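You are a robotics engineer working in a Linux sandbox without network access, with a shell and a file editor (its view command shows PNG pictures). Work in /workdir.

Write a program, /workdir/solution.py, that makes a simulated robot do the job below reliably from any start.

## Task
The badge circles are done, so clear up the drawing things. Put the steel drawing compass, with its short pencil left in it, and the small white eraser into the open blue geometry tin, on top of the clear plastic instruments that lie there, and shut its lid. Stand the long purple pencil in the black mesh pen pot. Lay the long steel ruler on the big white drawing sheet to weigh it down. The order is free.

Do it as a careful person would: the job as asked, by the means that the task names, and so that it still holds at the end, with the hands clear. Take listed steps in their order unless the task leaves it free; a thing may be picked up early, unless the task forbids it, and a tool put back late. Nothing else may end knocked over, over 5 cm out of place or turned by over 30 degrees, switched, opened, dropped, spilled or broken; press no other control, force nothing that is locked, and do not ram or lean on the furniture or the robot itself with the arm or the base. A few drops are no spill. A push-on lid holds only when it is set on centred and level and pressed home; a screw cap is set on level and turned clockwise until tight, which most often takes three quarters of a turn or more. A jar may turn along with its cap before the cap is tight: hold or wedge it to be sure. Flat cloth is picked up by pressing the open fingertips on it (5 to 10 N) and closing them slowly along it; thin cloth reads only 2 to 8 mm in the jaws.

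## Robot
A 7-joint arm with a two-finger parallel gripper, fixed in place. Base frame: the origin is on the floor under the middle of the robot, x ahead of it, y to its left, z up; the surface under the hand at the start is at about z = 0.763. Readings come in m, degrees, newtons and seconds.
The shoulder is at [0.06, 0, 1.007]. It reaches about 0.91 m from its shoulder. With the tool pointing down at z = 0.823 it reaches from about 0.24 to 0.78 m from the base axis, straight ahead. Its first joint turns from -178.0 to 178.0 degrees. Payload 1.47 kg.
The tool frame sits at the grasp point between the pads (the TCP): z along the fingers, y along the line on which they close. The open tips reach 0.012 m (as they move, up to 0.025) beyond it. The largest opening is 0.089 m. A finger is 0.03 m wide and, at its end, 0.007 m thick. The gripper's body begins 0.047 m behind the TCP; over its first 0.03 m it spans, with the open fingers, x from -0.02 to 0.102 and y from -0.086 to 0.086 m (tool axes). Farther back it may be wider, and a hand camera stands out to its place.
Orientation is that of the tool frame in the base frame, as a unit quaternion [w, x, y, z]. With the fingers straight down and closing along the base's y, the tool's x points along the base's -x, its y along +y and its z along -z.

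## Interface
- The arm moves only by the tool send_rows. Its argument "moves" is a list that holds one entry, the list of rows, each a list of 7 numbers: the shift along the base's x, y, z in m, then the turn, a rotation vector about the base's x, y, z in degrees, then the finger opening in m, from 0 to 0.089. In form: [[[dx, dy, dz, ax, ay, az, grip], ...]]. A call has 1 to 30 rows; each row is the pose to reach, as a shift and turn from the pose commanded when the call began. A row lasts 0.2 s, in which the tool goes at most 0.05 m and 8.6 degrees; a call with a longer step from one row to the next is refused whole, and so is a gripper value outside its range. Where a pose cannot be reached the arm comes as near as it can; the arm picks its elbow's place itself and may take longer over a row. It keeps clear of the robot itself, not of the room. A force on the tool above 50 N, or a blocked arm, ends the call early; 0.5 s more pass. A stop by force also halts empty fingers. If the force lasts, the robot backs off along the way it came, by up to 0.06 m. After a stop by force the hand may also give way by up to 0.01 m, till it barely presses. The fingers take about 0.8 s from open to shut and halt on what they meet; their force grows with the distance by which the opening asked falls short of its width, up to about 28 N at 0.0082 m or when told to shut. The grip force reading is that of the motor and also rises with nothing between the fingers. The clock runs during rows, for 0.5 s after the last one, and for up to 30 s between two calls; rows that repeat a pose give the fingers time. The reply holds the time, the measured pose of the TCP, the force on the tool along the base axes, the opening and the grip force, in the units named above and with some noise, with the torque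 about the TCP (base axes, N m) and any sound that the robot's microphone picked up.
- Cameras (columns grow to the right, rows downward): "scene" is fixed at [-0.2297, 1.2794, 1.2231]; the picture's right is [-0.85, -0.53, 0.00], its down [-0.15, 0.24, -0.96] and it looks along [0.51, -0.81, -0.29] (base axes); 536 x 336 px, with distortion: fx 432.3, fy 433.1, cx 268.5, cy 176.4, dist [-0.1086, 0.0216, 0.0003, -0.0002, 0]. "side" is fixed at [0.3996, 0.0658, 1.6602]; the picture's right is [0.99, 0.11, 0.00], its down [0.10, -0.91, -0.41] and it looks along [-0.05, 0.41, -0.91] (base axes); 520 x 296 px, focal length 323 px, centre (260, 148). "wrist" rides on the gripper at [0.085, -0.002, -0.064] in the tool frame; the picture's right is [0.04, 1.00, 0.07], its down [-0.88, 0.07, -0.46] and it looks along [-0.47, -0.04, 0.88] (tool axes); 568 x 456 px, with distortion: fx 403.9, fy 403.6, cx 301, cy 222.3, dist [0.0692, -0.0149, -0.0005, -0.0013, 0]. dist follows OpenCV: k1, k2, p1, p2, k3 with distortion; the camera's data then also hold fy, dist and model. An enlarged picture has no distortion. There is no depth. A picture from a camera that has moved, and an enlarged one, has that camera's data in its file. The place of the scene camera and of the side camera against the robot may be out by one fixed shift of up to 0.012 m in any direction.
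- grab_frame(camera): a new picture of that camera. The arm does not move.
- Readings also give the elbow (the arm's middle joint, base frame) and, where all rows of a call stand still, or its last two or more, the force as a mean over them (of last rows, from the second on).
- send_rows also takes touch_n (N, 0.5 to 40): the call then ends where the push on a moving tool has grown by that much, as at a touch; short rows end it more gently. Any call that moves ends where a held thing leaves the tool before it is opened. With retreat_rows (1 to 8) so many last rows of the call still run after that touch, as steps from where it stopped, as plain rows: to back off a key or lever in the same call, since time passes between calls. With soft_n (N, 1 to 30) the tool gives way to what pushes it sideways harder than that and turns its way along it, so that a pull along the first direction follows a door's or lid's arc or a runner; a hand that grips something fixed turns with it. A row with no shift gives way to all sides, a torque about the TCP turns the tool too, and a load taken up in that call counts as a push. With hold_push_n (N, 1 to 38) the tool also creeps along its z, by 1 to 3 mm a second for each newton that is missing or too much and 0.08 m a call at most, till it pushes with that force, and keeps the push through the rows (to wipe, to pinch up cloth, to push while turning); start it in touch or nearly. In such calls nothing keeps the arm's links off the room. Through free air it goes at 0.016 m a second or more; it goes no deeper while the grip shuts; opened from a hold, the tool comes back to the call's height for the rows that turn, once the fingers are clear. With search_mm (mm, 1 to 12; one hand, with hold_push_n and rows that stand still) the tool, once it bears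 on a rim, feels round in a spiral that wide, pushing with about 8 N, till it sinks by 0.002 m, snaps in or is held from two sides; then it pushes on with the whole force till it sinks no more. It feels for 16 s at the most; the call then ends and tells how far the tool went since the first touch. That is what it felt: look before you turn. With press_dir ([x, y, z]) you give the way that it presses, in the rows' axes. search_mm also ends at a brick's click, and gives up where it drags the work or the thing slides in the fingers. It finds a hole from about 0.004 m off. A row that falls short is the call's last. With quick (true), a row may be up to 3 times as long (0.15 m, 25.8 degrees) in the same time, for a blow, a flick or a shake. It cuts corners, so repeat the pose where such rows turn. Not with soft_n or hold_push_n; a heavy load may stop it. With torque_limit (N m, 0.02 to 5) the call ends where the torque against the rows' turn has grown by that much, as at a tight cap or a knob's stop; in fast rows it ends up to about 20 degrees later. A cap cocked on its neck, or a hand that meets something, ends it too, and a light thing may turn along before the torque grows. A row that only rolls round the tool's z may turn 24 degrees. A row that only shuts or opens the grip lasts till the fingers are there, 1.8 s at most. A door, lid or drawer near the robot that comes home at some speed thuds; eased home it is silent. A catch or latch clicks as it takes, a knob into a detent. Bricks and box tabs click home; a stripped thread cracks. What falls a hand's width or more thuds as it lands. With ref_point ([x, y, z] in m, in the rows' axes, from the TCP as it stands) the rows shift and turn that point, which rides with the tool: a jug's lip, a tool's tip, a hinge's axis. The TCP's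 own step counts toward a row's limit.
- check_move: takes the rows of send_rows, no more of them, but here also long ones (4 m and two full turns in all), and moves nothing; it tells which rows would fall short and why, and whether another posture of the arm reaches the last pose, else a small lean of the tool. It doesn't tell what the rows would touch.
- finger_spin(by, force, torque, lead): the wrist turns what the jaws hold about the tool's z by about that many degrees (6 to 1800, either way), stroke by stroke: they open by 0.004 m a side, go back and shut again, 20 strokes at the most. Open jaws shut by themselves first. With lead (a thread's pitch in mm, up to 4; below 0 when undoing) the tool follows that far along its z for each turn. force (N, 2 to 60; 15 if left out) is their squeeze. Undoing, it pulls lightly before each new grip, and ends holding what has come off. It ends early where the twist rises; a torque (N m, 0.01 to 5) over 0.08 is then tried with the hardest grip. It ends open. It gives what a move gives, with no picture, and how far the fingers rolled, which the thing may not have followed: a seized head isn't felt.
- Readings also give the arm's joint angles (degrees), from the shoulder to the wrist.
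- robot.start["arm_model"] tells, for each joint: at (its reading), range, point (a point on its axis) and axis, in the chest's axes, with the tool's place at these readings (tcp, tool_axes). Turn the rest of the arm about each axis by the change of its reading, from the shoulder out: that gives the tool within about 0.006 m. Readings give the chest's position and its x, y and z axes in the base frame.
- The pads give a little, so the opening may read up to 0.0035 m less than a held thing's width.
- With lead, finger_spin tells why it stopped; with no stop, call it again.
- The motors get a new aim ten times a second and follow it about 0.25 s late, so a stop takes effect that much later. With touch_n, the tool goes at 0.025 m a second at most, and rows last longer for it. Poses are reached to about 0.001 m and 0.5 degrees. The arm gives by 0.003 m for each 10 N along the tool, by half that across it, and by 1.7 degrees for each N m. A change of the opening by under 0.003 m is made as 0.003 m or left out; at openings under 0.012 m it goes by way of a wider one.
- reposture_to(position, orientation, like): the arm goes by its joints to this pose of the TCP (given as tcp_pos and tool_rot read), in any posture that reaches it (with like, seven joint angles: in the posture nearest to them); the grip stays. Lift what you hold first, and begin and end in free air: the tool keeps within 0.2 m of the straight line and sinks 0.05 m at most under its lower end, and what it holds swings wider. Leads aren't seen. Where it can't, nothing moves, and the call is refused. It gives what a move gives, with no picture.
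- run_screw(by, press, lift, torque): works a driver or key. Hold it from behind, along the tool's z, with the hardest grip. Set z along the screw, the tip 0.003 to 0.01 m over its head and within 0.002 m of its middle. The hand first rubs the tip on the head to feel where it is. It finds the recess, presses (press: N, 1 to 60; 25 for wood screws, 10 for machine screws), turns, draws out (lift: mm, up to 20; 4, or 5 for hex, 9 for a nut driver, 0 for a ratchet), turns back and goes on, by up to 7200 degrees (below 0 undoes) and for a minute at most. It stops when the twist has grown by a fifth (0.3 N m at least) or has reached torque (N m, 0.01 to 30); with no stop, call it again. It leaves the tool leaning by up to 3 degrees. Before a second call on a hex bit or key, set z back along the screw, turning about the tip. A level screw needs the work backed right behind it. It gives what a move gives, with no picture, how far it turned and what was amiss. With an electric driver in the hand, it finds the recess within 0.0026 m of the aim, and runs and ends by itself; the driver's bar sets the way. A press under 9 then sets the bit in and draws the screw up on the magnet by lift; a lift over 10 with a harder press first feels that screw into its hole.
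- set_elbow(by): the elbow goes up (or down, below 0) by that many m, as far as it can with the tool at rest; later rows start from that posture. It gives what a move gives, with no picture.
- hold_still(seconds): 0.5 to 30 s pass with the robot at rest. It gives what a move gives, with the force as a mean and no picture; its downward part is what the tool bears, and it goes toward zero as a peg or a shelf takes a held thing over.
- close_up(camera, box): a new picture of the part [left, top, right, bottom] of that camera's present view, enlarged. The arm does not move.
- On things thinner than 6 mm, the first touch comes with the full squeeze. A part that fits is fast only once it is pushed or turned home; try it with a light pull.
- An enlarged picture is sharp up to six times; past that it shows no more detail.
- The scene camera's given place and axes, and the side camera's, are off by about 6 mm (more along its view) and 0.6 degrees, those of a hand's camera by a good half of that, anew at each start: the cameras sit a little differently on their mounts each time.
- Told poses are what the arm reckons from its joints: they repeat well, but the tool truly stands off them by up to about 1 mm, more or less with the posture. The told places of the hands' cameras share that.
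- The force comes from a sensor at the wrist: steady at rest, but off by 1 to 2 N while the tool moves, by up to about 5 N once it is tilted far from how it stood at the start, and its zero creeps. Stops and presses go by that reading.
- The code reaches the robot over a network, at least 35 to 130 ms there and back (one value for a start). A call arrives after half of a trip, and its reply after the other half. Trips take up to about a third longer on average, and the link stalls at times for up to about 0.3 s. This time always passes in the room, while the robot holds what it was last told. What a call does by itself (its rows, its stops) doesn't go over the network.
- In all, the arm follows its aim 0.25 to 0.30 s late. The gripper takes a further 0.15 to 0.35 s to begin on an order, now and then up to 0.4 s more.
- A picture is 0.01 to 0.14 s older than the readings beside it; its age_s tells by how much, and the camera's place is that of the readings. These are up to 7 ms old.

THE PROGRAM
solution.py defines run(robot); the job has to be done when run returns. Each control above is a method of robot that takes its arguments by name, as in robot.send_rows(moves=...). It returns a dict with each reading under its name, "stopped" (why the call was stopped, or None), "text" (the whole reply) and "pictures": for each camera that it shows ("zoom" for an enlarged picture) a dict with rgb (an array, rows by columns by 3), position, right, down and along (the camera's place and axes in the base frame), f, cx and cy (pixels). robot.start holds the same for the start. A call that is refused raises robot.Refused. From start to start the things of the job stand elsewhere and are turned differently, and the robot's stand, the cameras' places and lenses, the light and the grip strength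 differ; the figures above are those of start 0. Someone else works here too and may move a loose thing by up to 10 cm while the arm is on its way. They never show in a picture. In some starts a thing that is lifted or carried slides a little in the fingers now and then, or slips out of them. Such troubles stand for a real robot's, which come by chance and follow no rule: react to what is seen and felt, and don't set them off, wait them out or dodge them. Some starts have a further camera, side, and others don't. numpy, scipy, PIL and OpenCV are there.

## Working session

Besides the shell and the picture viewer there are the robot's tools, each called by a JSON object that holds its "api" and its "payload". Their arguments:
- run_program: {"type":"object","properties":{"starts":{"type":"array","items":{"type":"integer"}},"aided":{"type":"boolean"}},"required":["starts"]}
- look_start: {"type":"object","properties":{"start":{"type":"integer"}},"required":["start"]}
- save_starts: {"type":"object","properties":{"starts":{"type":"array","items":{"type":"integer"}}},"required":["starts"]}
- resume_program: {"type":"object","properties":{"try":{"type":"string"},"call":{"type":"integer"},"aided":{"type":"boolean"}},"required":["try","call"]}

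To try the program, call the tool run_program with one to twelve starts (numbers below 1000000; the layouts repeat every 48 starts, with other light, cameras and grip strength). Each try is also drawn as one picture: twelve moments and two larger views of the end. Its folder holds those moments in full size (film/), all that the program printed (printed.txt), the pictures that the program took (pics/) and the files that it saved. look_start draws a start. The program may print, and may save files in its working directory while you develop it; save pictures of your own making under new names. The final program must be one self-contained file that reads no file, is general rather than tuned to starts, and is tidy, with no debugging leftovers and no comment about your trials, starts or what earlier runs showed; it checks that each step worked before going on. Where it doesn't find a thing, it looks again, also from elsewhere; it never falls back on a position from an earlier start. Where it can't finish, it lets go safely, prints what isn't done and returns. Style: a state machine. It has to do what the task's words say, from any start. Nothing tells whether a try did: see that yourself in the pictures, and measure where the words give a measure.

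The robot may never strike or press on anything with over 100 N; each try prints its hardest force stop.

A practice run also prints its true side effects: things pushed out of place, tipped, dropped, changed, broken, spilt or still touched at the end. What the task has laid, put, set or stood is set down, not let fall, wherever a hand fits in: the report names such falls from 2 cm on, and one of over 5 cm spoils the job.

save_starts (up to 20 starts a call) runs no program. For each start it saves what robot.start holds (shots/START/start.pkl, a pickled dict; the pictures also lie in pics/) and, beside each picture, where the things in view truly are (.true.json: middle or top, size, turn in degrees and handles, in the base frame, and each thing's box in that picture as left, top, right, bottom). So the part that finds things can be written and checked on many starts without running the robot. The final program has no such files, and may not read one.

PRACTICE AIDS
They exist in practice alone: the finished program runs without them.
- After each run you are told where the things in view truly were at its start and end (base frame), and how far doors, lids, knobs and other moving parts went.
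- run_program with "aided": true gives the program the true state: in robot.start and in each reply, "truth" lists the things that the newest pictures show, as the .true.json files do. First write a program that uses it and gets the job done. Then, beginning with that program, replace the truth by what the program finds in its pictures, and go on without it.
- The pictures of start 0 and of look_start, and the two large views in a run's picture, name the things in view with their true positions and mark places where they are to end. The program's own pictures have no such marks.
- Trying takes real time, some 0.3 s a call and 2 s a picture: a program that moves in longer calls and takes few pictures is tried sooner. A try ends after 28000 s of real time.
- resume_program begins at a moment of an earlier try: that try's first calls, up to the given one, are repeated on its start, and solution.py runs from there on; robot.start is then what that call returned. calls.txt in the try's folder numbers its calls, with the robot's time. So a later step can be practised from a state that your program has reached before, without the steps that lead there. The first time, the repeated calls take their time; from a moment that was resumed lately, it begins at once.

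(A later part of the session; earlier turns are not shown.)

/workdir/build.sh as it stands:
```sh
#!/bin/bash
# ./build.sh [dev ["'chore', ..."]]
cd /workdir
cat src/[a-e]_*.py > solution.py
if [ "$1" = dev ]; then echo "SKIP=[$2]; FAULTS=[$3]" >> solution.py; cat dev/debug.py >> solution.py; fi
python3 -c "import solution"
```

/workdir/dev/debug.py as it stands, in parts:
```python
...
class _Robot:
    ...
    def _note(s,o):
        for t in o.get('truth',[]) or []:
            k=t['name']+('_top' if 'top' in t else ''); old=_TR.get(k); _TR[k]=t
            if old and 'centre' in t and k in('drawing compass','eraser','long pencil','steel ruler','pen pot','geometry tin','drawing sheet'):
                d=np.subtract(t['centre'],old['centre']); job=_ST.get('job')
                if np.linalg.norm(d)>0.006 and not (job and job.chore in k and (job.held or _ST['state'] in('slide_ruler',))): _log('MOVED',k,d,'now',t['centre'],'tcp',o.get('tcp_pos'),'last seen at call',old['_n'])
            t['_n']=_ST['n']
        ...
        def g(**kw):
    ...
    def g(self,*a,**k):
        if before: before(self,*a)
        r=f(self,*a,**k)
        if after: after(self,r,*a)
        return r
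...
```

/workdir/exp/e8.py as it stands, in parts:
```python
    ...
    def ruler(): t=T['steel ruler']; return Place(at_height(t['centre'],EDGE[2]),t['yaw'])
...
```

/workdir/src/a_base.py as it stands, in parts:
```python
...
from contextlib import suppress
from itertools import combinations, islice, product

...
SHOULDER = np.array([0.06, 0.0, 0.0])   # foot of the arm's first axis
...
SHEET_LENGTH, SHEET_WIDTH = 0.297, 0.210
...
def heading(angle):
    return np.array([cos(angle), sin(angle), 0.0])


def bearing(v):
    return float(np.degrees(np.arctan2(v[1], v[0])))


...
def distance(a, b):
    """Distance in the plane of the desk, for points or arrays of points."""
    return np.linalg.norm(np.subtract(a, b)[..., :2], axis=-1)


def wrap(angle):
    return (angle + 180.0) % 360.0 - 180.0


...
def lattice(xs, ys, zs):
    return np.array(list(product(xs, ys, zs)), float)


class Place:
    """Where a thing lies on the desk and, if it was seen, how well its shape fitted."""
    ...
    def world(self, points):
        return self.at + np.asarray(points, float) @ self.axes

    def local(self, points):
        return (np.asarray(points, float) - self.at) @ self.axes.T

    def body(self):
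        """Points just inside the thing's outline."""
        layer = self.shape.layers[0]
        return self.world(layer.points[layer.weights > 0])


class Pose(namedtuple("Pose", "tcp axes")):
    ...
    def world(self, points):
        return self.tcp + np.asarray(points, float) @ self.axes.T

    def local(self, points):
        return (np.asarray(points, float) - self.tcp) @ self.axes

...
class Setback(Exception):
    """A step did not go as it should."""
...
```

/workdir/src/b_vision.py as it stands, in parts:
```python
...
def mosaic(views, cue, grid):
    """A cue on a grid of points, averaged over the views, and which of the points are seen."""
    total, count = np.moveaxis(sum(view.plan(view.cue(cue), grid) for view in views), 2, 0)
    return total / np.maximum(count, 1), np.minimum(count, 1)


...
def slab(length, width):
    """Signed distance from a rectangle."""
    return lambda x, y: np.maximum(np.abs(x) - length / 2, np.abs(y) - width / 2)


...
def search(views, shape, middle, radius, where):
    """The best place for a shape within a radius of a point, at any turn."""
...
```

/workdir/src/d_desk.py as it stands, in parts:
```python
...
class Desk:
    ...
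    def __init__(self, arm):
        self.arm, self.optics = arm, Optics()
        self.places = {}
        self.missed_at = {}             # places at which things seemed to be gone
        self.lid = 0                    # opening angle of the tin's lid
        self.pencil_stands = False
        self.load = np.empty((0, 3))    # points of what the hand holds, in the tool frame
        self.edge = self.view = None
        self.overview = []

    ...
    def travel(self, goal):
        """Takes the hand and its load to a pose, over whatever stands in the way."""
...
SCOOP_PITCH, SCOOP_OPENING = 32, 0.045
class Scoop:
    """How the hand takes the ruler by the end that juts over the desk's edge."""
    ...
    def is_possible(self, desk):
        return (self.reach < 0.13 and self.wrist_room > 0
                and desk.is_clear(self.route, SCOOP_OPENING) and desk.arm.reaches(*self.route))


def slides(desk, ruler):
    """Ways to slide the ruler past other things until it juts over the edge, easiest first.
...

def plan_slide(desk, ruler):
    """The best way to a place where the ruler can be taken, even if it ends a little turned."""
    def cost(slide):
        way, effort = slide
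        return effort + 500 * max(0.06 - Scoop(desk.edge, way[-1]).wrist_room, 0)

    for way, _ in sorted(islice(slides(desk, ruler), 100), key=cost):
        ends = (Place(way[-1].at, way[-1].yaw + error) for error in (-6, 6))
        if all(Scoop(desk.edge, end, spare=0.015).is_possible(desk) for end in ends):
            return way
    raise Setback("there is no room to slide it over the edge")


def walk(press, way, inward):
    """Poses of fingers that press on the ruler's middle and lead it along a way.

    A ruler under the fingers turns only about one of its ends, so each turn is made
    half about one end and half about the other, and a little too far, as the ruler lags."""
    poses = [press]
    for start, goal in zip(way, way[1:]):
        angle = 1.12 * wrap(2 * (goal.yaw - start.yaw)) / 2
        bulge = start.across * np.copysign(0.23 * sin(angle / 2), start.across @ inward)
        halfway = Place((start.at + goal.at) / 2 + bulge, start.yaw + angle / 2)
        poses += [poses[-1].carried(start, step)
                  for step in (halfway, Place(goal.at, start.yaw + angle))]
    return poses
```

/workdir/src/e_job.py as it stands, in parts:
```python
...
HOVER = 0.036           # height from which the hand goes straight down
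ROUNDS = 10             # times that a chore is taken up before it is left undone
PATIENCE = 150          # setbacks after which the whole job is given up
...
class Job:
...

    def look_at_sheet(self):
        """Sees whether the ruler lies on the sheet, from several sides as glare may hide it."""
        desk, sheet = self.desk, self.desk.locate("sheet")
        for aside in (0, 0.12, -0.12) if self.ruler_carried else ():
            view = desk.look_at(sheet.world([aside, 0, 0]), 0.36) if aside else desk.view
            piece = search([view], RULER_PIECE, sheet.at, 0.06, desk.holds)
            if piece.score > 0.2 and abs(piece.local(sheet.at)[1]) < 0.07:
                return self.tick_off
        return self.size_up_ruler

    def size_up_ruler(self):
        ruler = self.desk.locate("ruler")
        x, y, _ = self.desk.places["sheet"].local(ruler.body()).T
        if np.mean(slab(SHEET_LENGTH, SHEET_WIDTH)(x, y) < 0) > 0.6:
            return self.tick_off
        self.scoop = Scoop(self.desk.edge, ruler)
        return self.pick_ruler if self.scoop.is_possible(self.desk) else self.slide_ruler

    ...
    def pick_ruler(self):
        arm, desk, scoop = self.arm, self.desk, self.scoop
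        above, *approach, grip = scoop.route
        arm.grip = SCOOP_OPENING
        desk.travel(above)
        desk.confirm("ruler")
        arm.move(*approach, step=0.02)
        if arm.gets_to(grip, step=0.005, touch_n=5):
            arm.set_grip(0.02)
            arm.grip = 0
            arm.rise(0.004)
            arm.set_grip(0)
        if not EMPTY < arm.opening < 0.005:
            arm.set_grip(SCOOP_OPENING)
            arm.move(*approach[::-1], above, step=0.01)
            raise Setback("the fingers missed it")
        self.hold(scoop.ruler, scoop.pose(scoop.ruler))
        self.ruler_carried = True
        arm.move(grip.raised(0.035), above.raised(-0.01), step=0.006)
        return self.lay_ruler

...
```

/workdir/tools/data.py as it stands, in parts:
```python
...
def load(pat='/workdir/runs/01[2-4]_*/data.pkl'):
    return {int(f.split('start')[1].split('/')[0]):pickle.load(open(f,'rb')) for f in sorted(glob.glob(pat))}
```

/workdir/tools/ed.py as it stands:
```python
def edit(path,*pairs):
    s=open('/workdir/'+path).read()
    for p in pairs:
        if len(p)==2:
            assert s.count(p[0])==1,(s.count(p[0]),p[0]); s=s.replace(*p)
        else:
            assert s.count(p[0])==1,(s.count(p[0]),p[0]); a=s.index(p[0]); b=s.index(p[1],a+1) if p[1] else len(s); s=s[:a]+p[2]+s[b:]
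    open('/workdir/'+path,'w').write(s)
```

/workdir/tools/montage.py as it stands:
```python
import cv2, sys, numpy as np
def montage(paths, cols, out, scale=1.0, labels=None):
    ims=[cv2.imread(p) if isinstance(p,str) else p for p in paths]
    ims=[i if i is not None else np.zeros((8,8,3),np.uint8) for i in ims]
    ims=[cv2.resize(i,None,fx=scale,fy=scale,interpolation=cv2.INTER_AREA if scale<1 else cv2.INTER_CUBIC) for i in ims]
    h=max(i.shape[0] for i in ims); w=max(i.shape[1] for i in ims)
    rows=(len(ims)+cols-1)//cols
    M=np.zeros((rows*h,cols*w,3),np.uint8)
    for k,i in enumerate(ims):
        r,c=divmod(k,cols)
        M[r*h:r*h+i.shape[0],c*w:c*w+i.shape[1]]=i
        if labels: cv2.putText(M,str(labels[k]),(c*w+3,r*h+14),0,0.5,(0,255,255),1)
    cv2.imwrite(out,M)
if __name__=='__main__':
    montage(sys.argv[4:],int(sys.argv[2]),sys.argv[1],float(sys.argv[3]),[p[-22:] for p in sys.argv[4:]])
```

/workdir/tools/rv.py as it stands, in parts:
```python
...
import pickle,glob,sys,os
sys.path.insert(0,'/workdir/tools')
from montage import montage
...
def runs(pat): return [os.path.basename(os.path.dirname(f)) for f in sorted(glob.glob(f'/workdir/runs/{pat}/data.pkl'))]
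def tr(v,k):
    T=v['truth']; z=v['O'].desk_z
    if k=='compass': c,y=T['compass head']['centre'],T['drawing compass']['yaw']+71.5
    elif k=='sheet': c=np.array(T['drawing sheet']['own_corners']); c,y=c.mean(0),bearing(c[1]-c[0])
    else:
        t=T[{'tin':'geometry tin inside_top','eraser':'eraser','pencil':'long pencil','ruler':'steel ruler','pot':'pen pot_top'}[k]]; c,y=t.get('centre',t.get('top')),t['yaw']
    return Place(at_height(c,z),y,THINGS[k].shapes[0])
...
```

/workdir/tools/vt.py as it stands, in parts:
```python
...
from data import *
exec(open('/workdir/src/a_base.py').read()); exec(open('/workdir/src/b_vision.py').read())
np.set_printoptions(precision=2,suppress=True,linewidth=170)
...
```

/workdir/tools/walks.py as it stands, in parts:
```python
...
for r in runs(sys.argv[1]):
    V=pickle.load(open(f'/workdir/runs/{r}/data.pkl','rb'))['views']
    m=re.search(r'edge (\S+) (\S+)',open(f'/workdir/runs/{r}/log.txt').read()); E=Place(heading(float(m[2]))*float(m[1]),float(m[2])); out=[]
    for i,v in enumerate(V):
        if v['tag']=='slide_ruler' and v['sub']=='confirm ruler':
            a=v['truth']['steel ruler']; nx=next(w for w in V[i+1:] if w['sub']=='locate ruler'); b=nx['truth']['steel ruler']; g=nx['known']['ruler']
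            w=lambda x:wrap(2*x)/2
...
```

```bash
cd /workdir && cat > tools/walk2.py <<'E'
import sys; sys.path.insert(0,'/workdir/tools')
from rv import *
import re
rows=[]
for p in sys.argv[1].split():
  for r in runs(p):
    V=pickle.load(open(f'/workdir/runs/{r}/data.pkl','rb'))['views']; L=open(f'/workdir/runs/{r}/log.txt').read()
    m=re.search(r'edge (\S+) (\S+)',L)
    if not m: continue
    E=Place(heading(float(m[2]))*float(m[1]),float(m[2]))
    for i,v in enumerate(V):
        if v['tag']=='slide_ruler' and v['sub']=='confirm ruler':
            seg=L[L.index(f"\n[{v['n']} "):]; seg=seg[:seg.index('STATE')]
            if 'PRINT' in seg: continue
            F=[eval(x) for x in re.findall(r' f (\[.*?\])',seg)]; Q=[eval(x) for x in re.findall(r' q (\[.*?\])',seg)]
            a=v['truth']['steel ruler']; nx=next(w for w in V[i+1:] if w['sub']=='locate ruler'); b=nx['truth']['steel ruler']; g=nx['known']['ruler']
            w=lambda x:wrap(2*x)/2; A=Place(a['centre'],a['yaw']); ask=w(g[1]-a['yaw']); got=w(b['yaw']-a['yaw'])
            if abs(ask)>20: rows.append((got/ask,r,ask,w(a['yaw']-E.yaw),E.local(a['centre'])[0]*1000,w(bearing(v['R'][:,0])-a['yaw'])*np.sign(ask),abs(A.local(v['p'])[1])*1000,F[2][2],F[-2][2],distance(a['centre'],g[0])*100,distance(b['centre'],g[0])*1000,distance(a['centre'],SHOULDER)))
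rows.sort()
print('ratio run ask al0 in0 finger off F0 F1 len poserr radius',len(rows))
for x in rows[:16]+rows[16::6]: print("%.2f %s %4.0f %4.0f %3.0f %4.0f %.1f %4.1f %4.1f %3.0f %3.0f %.2f"%x)
X=np.array([[x[0],x[5]] for x in rows])
for a in (-90,-67.5,-45,-22.5,0,22.5,45,67.5,90):
    s=X[np.abs(X[:,1]-a)<11,0]
    if len(s): print(a,len(s),np.median(s).round(2),s.min().round(2))
E
python3 tools/walk2.py '015* 016* 017* 018* 020* 023* 024* 025*'
```

```text
ratio run ask al0 in0 finger off F0 F1 len poserr radius 82
-0.63 025_start81   66  -36  36   45 0.5 12.0  8.5  30  12 0.31
-0.43 024_start69  -79   34  32    0 0.9 11.9  9.2  36  24 0.35
0.00 024_start69   67   68  19   89 0.8 12.2  8.9   2  15 0.32
0.25 025_start81  -72  -78  20  -68 1.3 10.3  8.9   1   2 0.41
0.29 025_start74  -65  -85  17   67 1.6 10.9  9.0   4   7 0.39
0.35 025_start74  -46   76  34   45 0.2 11.0  8.4   1   4 0.39
0.40 018_start18  -52   82  47   89 0.8 10.7  8.6   4   3 0.41
0.48 018_start16  -56   86  19   90 0.3 11.0  8.7   7   4 0.39
0.57 018_start24  -52  -83  59   45 0.5  9.2  7.8   4   6 0.49
0.67 015_start2  -66  -84  50   90 0.1 11.3  9.4   3   4 0.33
0.68 017_start3  -48  -87  61   89 0.7  9.8  7.9   3   3 0.43
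0.70 016_start6  -59   89  61   90 0.7 11.4 10.8   6   3 0.37
0.71 017_start15  -33   78  42   45 0.9 11.0  8.7   1   1 0.40
0.71 018_start16  -29   59  35   45 1.4 11.6  8.5   0   2 0.37
0.72 016_start9  -34   79  92  -90 1.4  9.8  6.5   7   0 0.48
0.72 018_start24  -22   67  27   45 0.3  9.7  8.0   1   2 0.45
0.72 017_start7   47   88  29   90 0.1 11.3  8.4   5   2 0.33
0.75 017_start13  -57   87  49   89 1.2 12.1 10.3   4   4 0.36
0.77 016_start4  -51   81  87   90 0.7 12.0 11.8   9   3 0.38
0.81 024_start60   56   79  35  -90 0.9 12.6  8.5  12   2 0.35
0.85 018_start22  -61  -89  38   89 0.4 11.6  9.1   1   3 0.37
0.88 025_start81  -54   84  34   45 2.1 10.0  8.8   0   4 0.42
0.90 020_start30   32  -77  70   45 0.9  9.4  8.1  11   4 0.39
0.93 020_start33  -56   86  46  -90 1.8 12.6 10.9  10   1 0.33
0.94 025_start67  -56  -79  67  -23 0.4 11.1  9.6   4   2 0.45
0.97 023_start31  -41   86  46   90 0.5 10.4  9.9   6   4 0.40
0.98 025_start79  -56   86  47   67 0.4 10.3  8.2   1   4 0.40
-90 16 0.87 0.72
-67.5 2 0.58 0.25
-45 1 0.86 0.86
-22.5 1 0.94 0.94
0 2 0.2 -0.43
45 21 0.82 -0.63
67.5 6 0.91 0.29
90 33 0.84 0.0
```

```bash
cd /workdir && awk '/STATE size_up_ruler/{c++} c==2' runs/025_start81/log.txt | head -8 | cut -c1-220;  awk '/STATE size_up_ruler/{c++} c==2' runs/025_start81/log.txt | grep -c unreach; for d in runs/025_*; do echo -n "$(basename $d | cut -c10-):$(grep -c unreach $d/log.txt):$(grep -o 'edge 0....' $d/log.txt | cut -c6-) "; done; python3 tools/rv.py 025_start81 $(awk '/seek size_up_ruler/{print substr($1,2)}' runs/025_start81/log.txt | head -3)
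```

```text
[165 265s] STATE size_up_ruler ruler
[166 269s]    . send_rows 16  [0.2934, 0.2513, 1.0936] w 0.0885 f [-0.1, -0.2, -0.4]   q [49, -43, -1, 139, -1, 64, 1]  
[167 270s]    . send_rows 2  [0.2934, 0.2516, 1.0937] w 0.0885 f [-0.1, 0.0, -0.5]   q [49, -43, -1, 139, -1, 64, 1]  
[168 270s]  seek size_up_ruler ruler at [0.2672 0.2289] yaw 13 err 1.8mm -0d score 0.82 seen 1.00
[169 270s]    unreachable would fall short: row 3, 4, 5 (row 3: the arm would meet the robot's body; short by 0.041 m and 32.0 degrees; another posture of the arm reaches the l
[169 270s] STATE slide_ruler ruler
[170 275s]    . send_rows 15  [0.0463, 0.3744, 1.2183] w 0.0885 f [-0.2, 0.0, -0.6]   q [73, -38, 11, 118, 12, 72, -10]  
[171 276s]    . reposture_to 0  [0.0467, 0.3744, 1.2176] w 0.0885 f [-0.5, -0.1, -0.8]   q [89, -37, 2, 118, 2, 71, -1]  
39
67:5:0.381 69:11:0.303 74:13:0.356 75:12:0.302 76:15:0.324 77:4:0.309 78:0:0.354 79:7:0.382 80:0:0.382 81:77:0.313 82:8:0.377 83:9:0.334 
```

View /workdir/tmp/m.png

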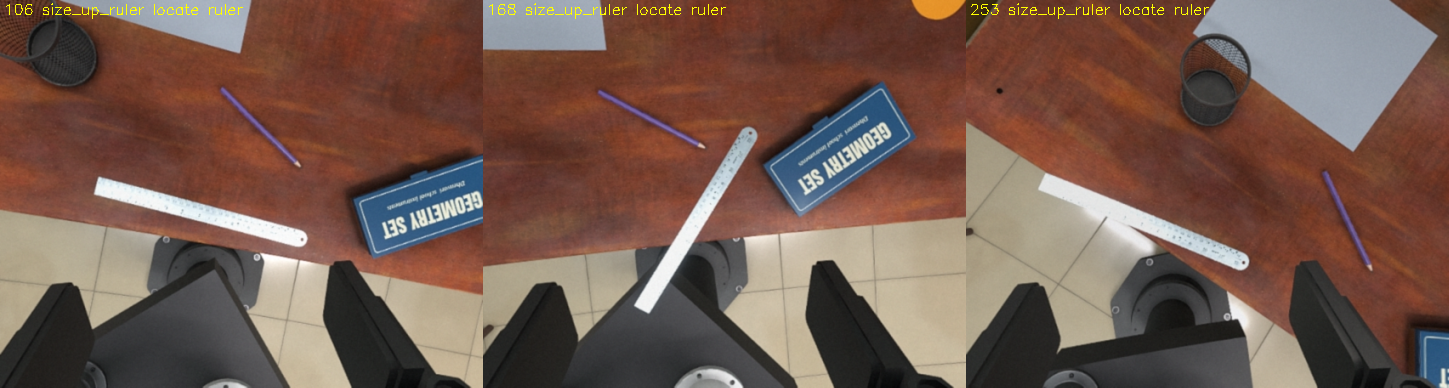

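```bash
cd /workdir && cat > tmp/e.py <<'E'
import sys; sys.path.insert(0,'tools')
from ed import edit
edit('src/d_desk.py',
("def plan_slide(desk, ruler):","def walk(",'''def plan_slide(desk, ruler):
    """The best way to a place where the ruler can be taken, if possible with some leeway."""
    def cost(option):
        (way, effort), leeway = option
        cramped = max(0.06 - Scoop(desk.edge, way[-1]).wrist_room, 0)
        return effort + 500 * cramped - 400 * leeway

    for (way, _), leeway in sorted(product(slides(desk, ruler), (1, 0.3)), key=cost):
        ends = (Place(way[-1].at, way[-1].yaw + error * leeway) for error in (-6, 6))
        if all(Scoop(desk.edge, end, spare=0.015 * leeway).is_possible(desk) for end in ends):
            return way
    raise Setback("there is no room to slide it over the edge")


'''),
("""        return (self.reach < 0.13 and self.wrist_room > 0
""","""        tries = sum(distance(point, self.ruler.at) < 0.02 for point in desk.scooped_at)
        return (self.reach < 0.13 and self.wrist_room > 0 and tries < 2
"""),
("""        self.lid = 0  ""","""        self.scooped_at = []            # points at which the hand has tried to take the ruler
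        self.lid = 0  """))
edit('src/a_base.py',("combinations, islice, product","combinations, product"))
edit('src/e_job.py',
("ROUNDS = 10 ","ROUNDS = 16 "),
("""        arm.grip = SCOOP_OPENING
        desk.travel(above)
""","""        desk.scooped_at.append(scoop.ruler.at)
        arm.grip = SCOOP_OPENING
        desk.travel(above)
"""),
("""            if piece.score > 0.2 and abs(piece.local(sheet.at)[1]) < 0.07:
                return self.tick_off
""","""            line = piece.world(lattice(np.arange(-0.3, 0.3, 0.001), [0], [0]))
            steel = mosaic([view], "steel", line[None])[0][0] > 0
            overhang = 0.001 * np.count_nonzero(steel & ~self.on_sheet(line))
            if piece.score > 0.2 and abs(piece.local(sheet.at)[1]) < 0.07 and overhang < 0.09:
                return self.tick_off
"""),
("""        x, y, _ = self.desk.places["sheet"].local(ruler.body()).T
        if np.mean(slab(SHEET_LENGTH, SHEET_WIDTH)(x, y) < 0) > 0.6:
""","""        if self.on_sheet(ruler.body()).mean() > 0.6:
"""),
("""    def look_at_sheet(self):""","""    def on_sheet(self, points):
        x, y, _ = self.desk.places["sheet"].local(points).T
        return slab(SHEET_LENGTH, SHEET_WIDTH)(x, y) < 0

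    def look_at_sheet(self):"""))
E
python3 tmp/e.py; ./build.sh dev
```

```text
(no output)
```

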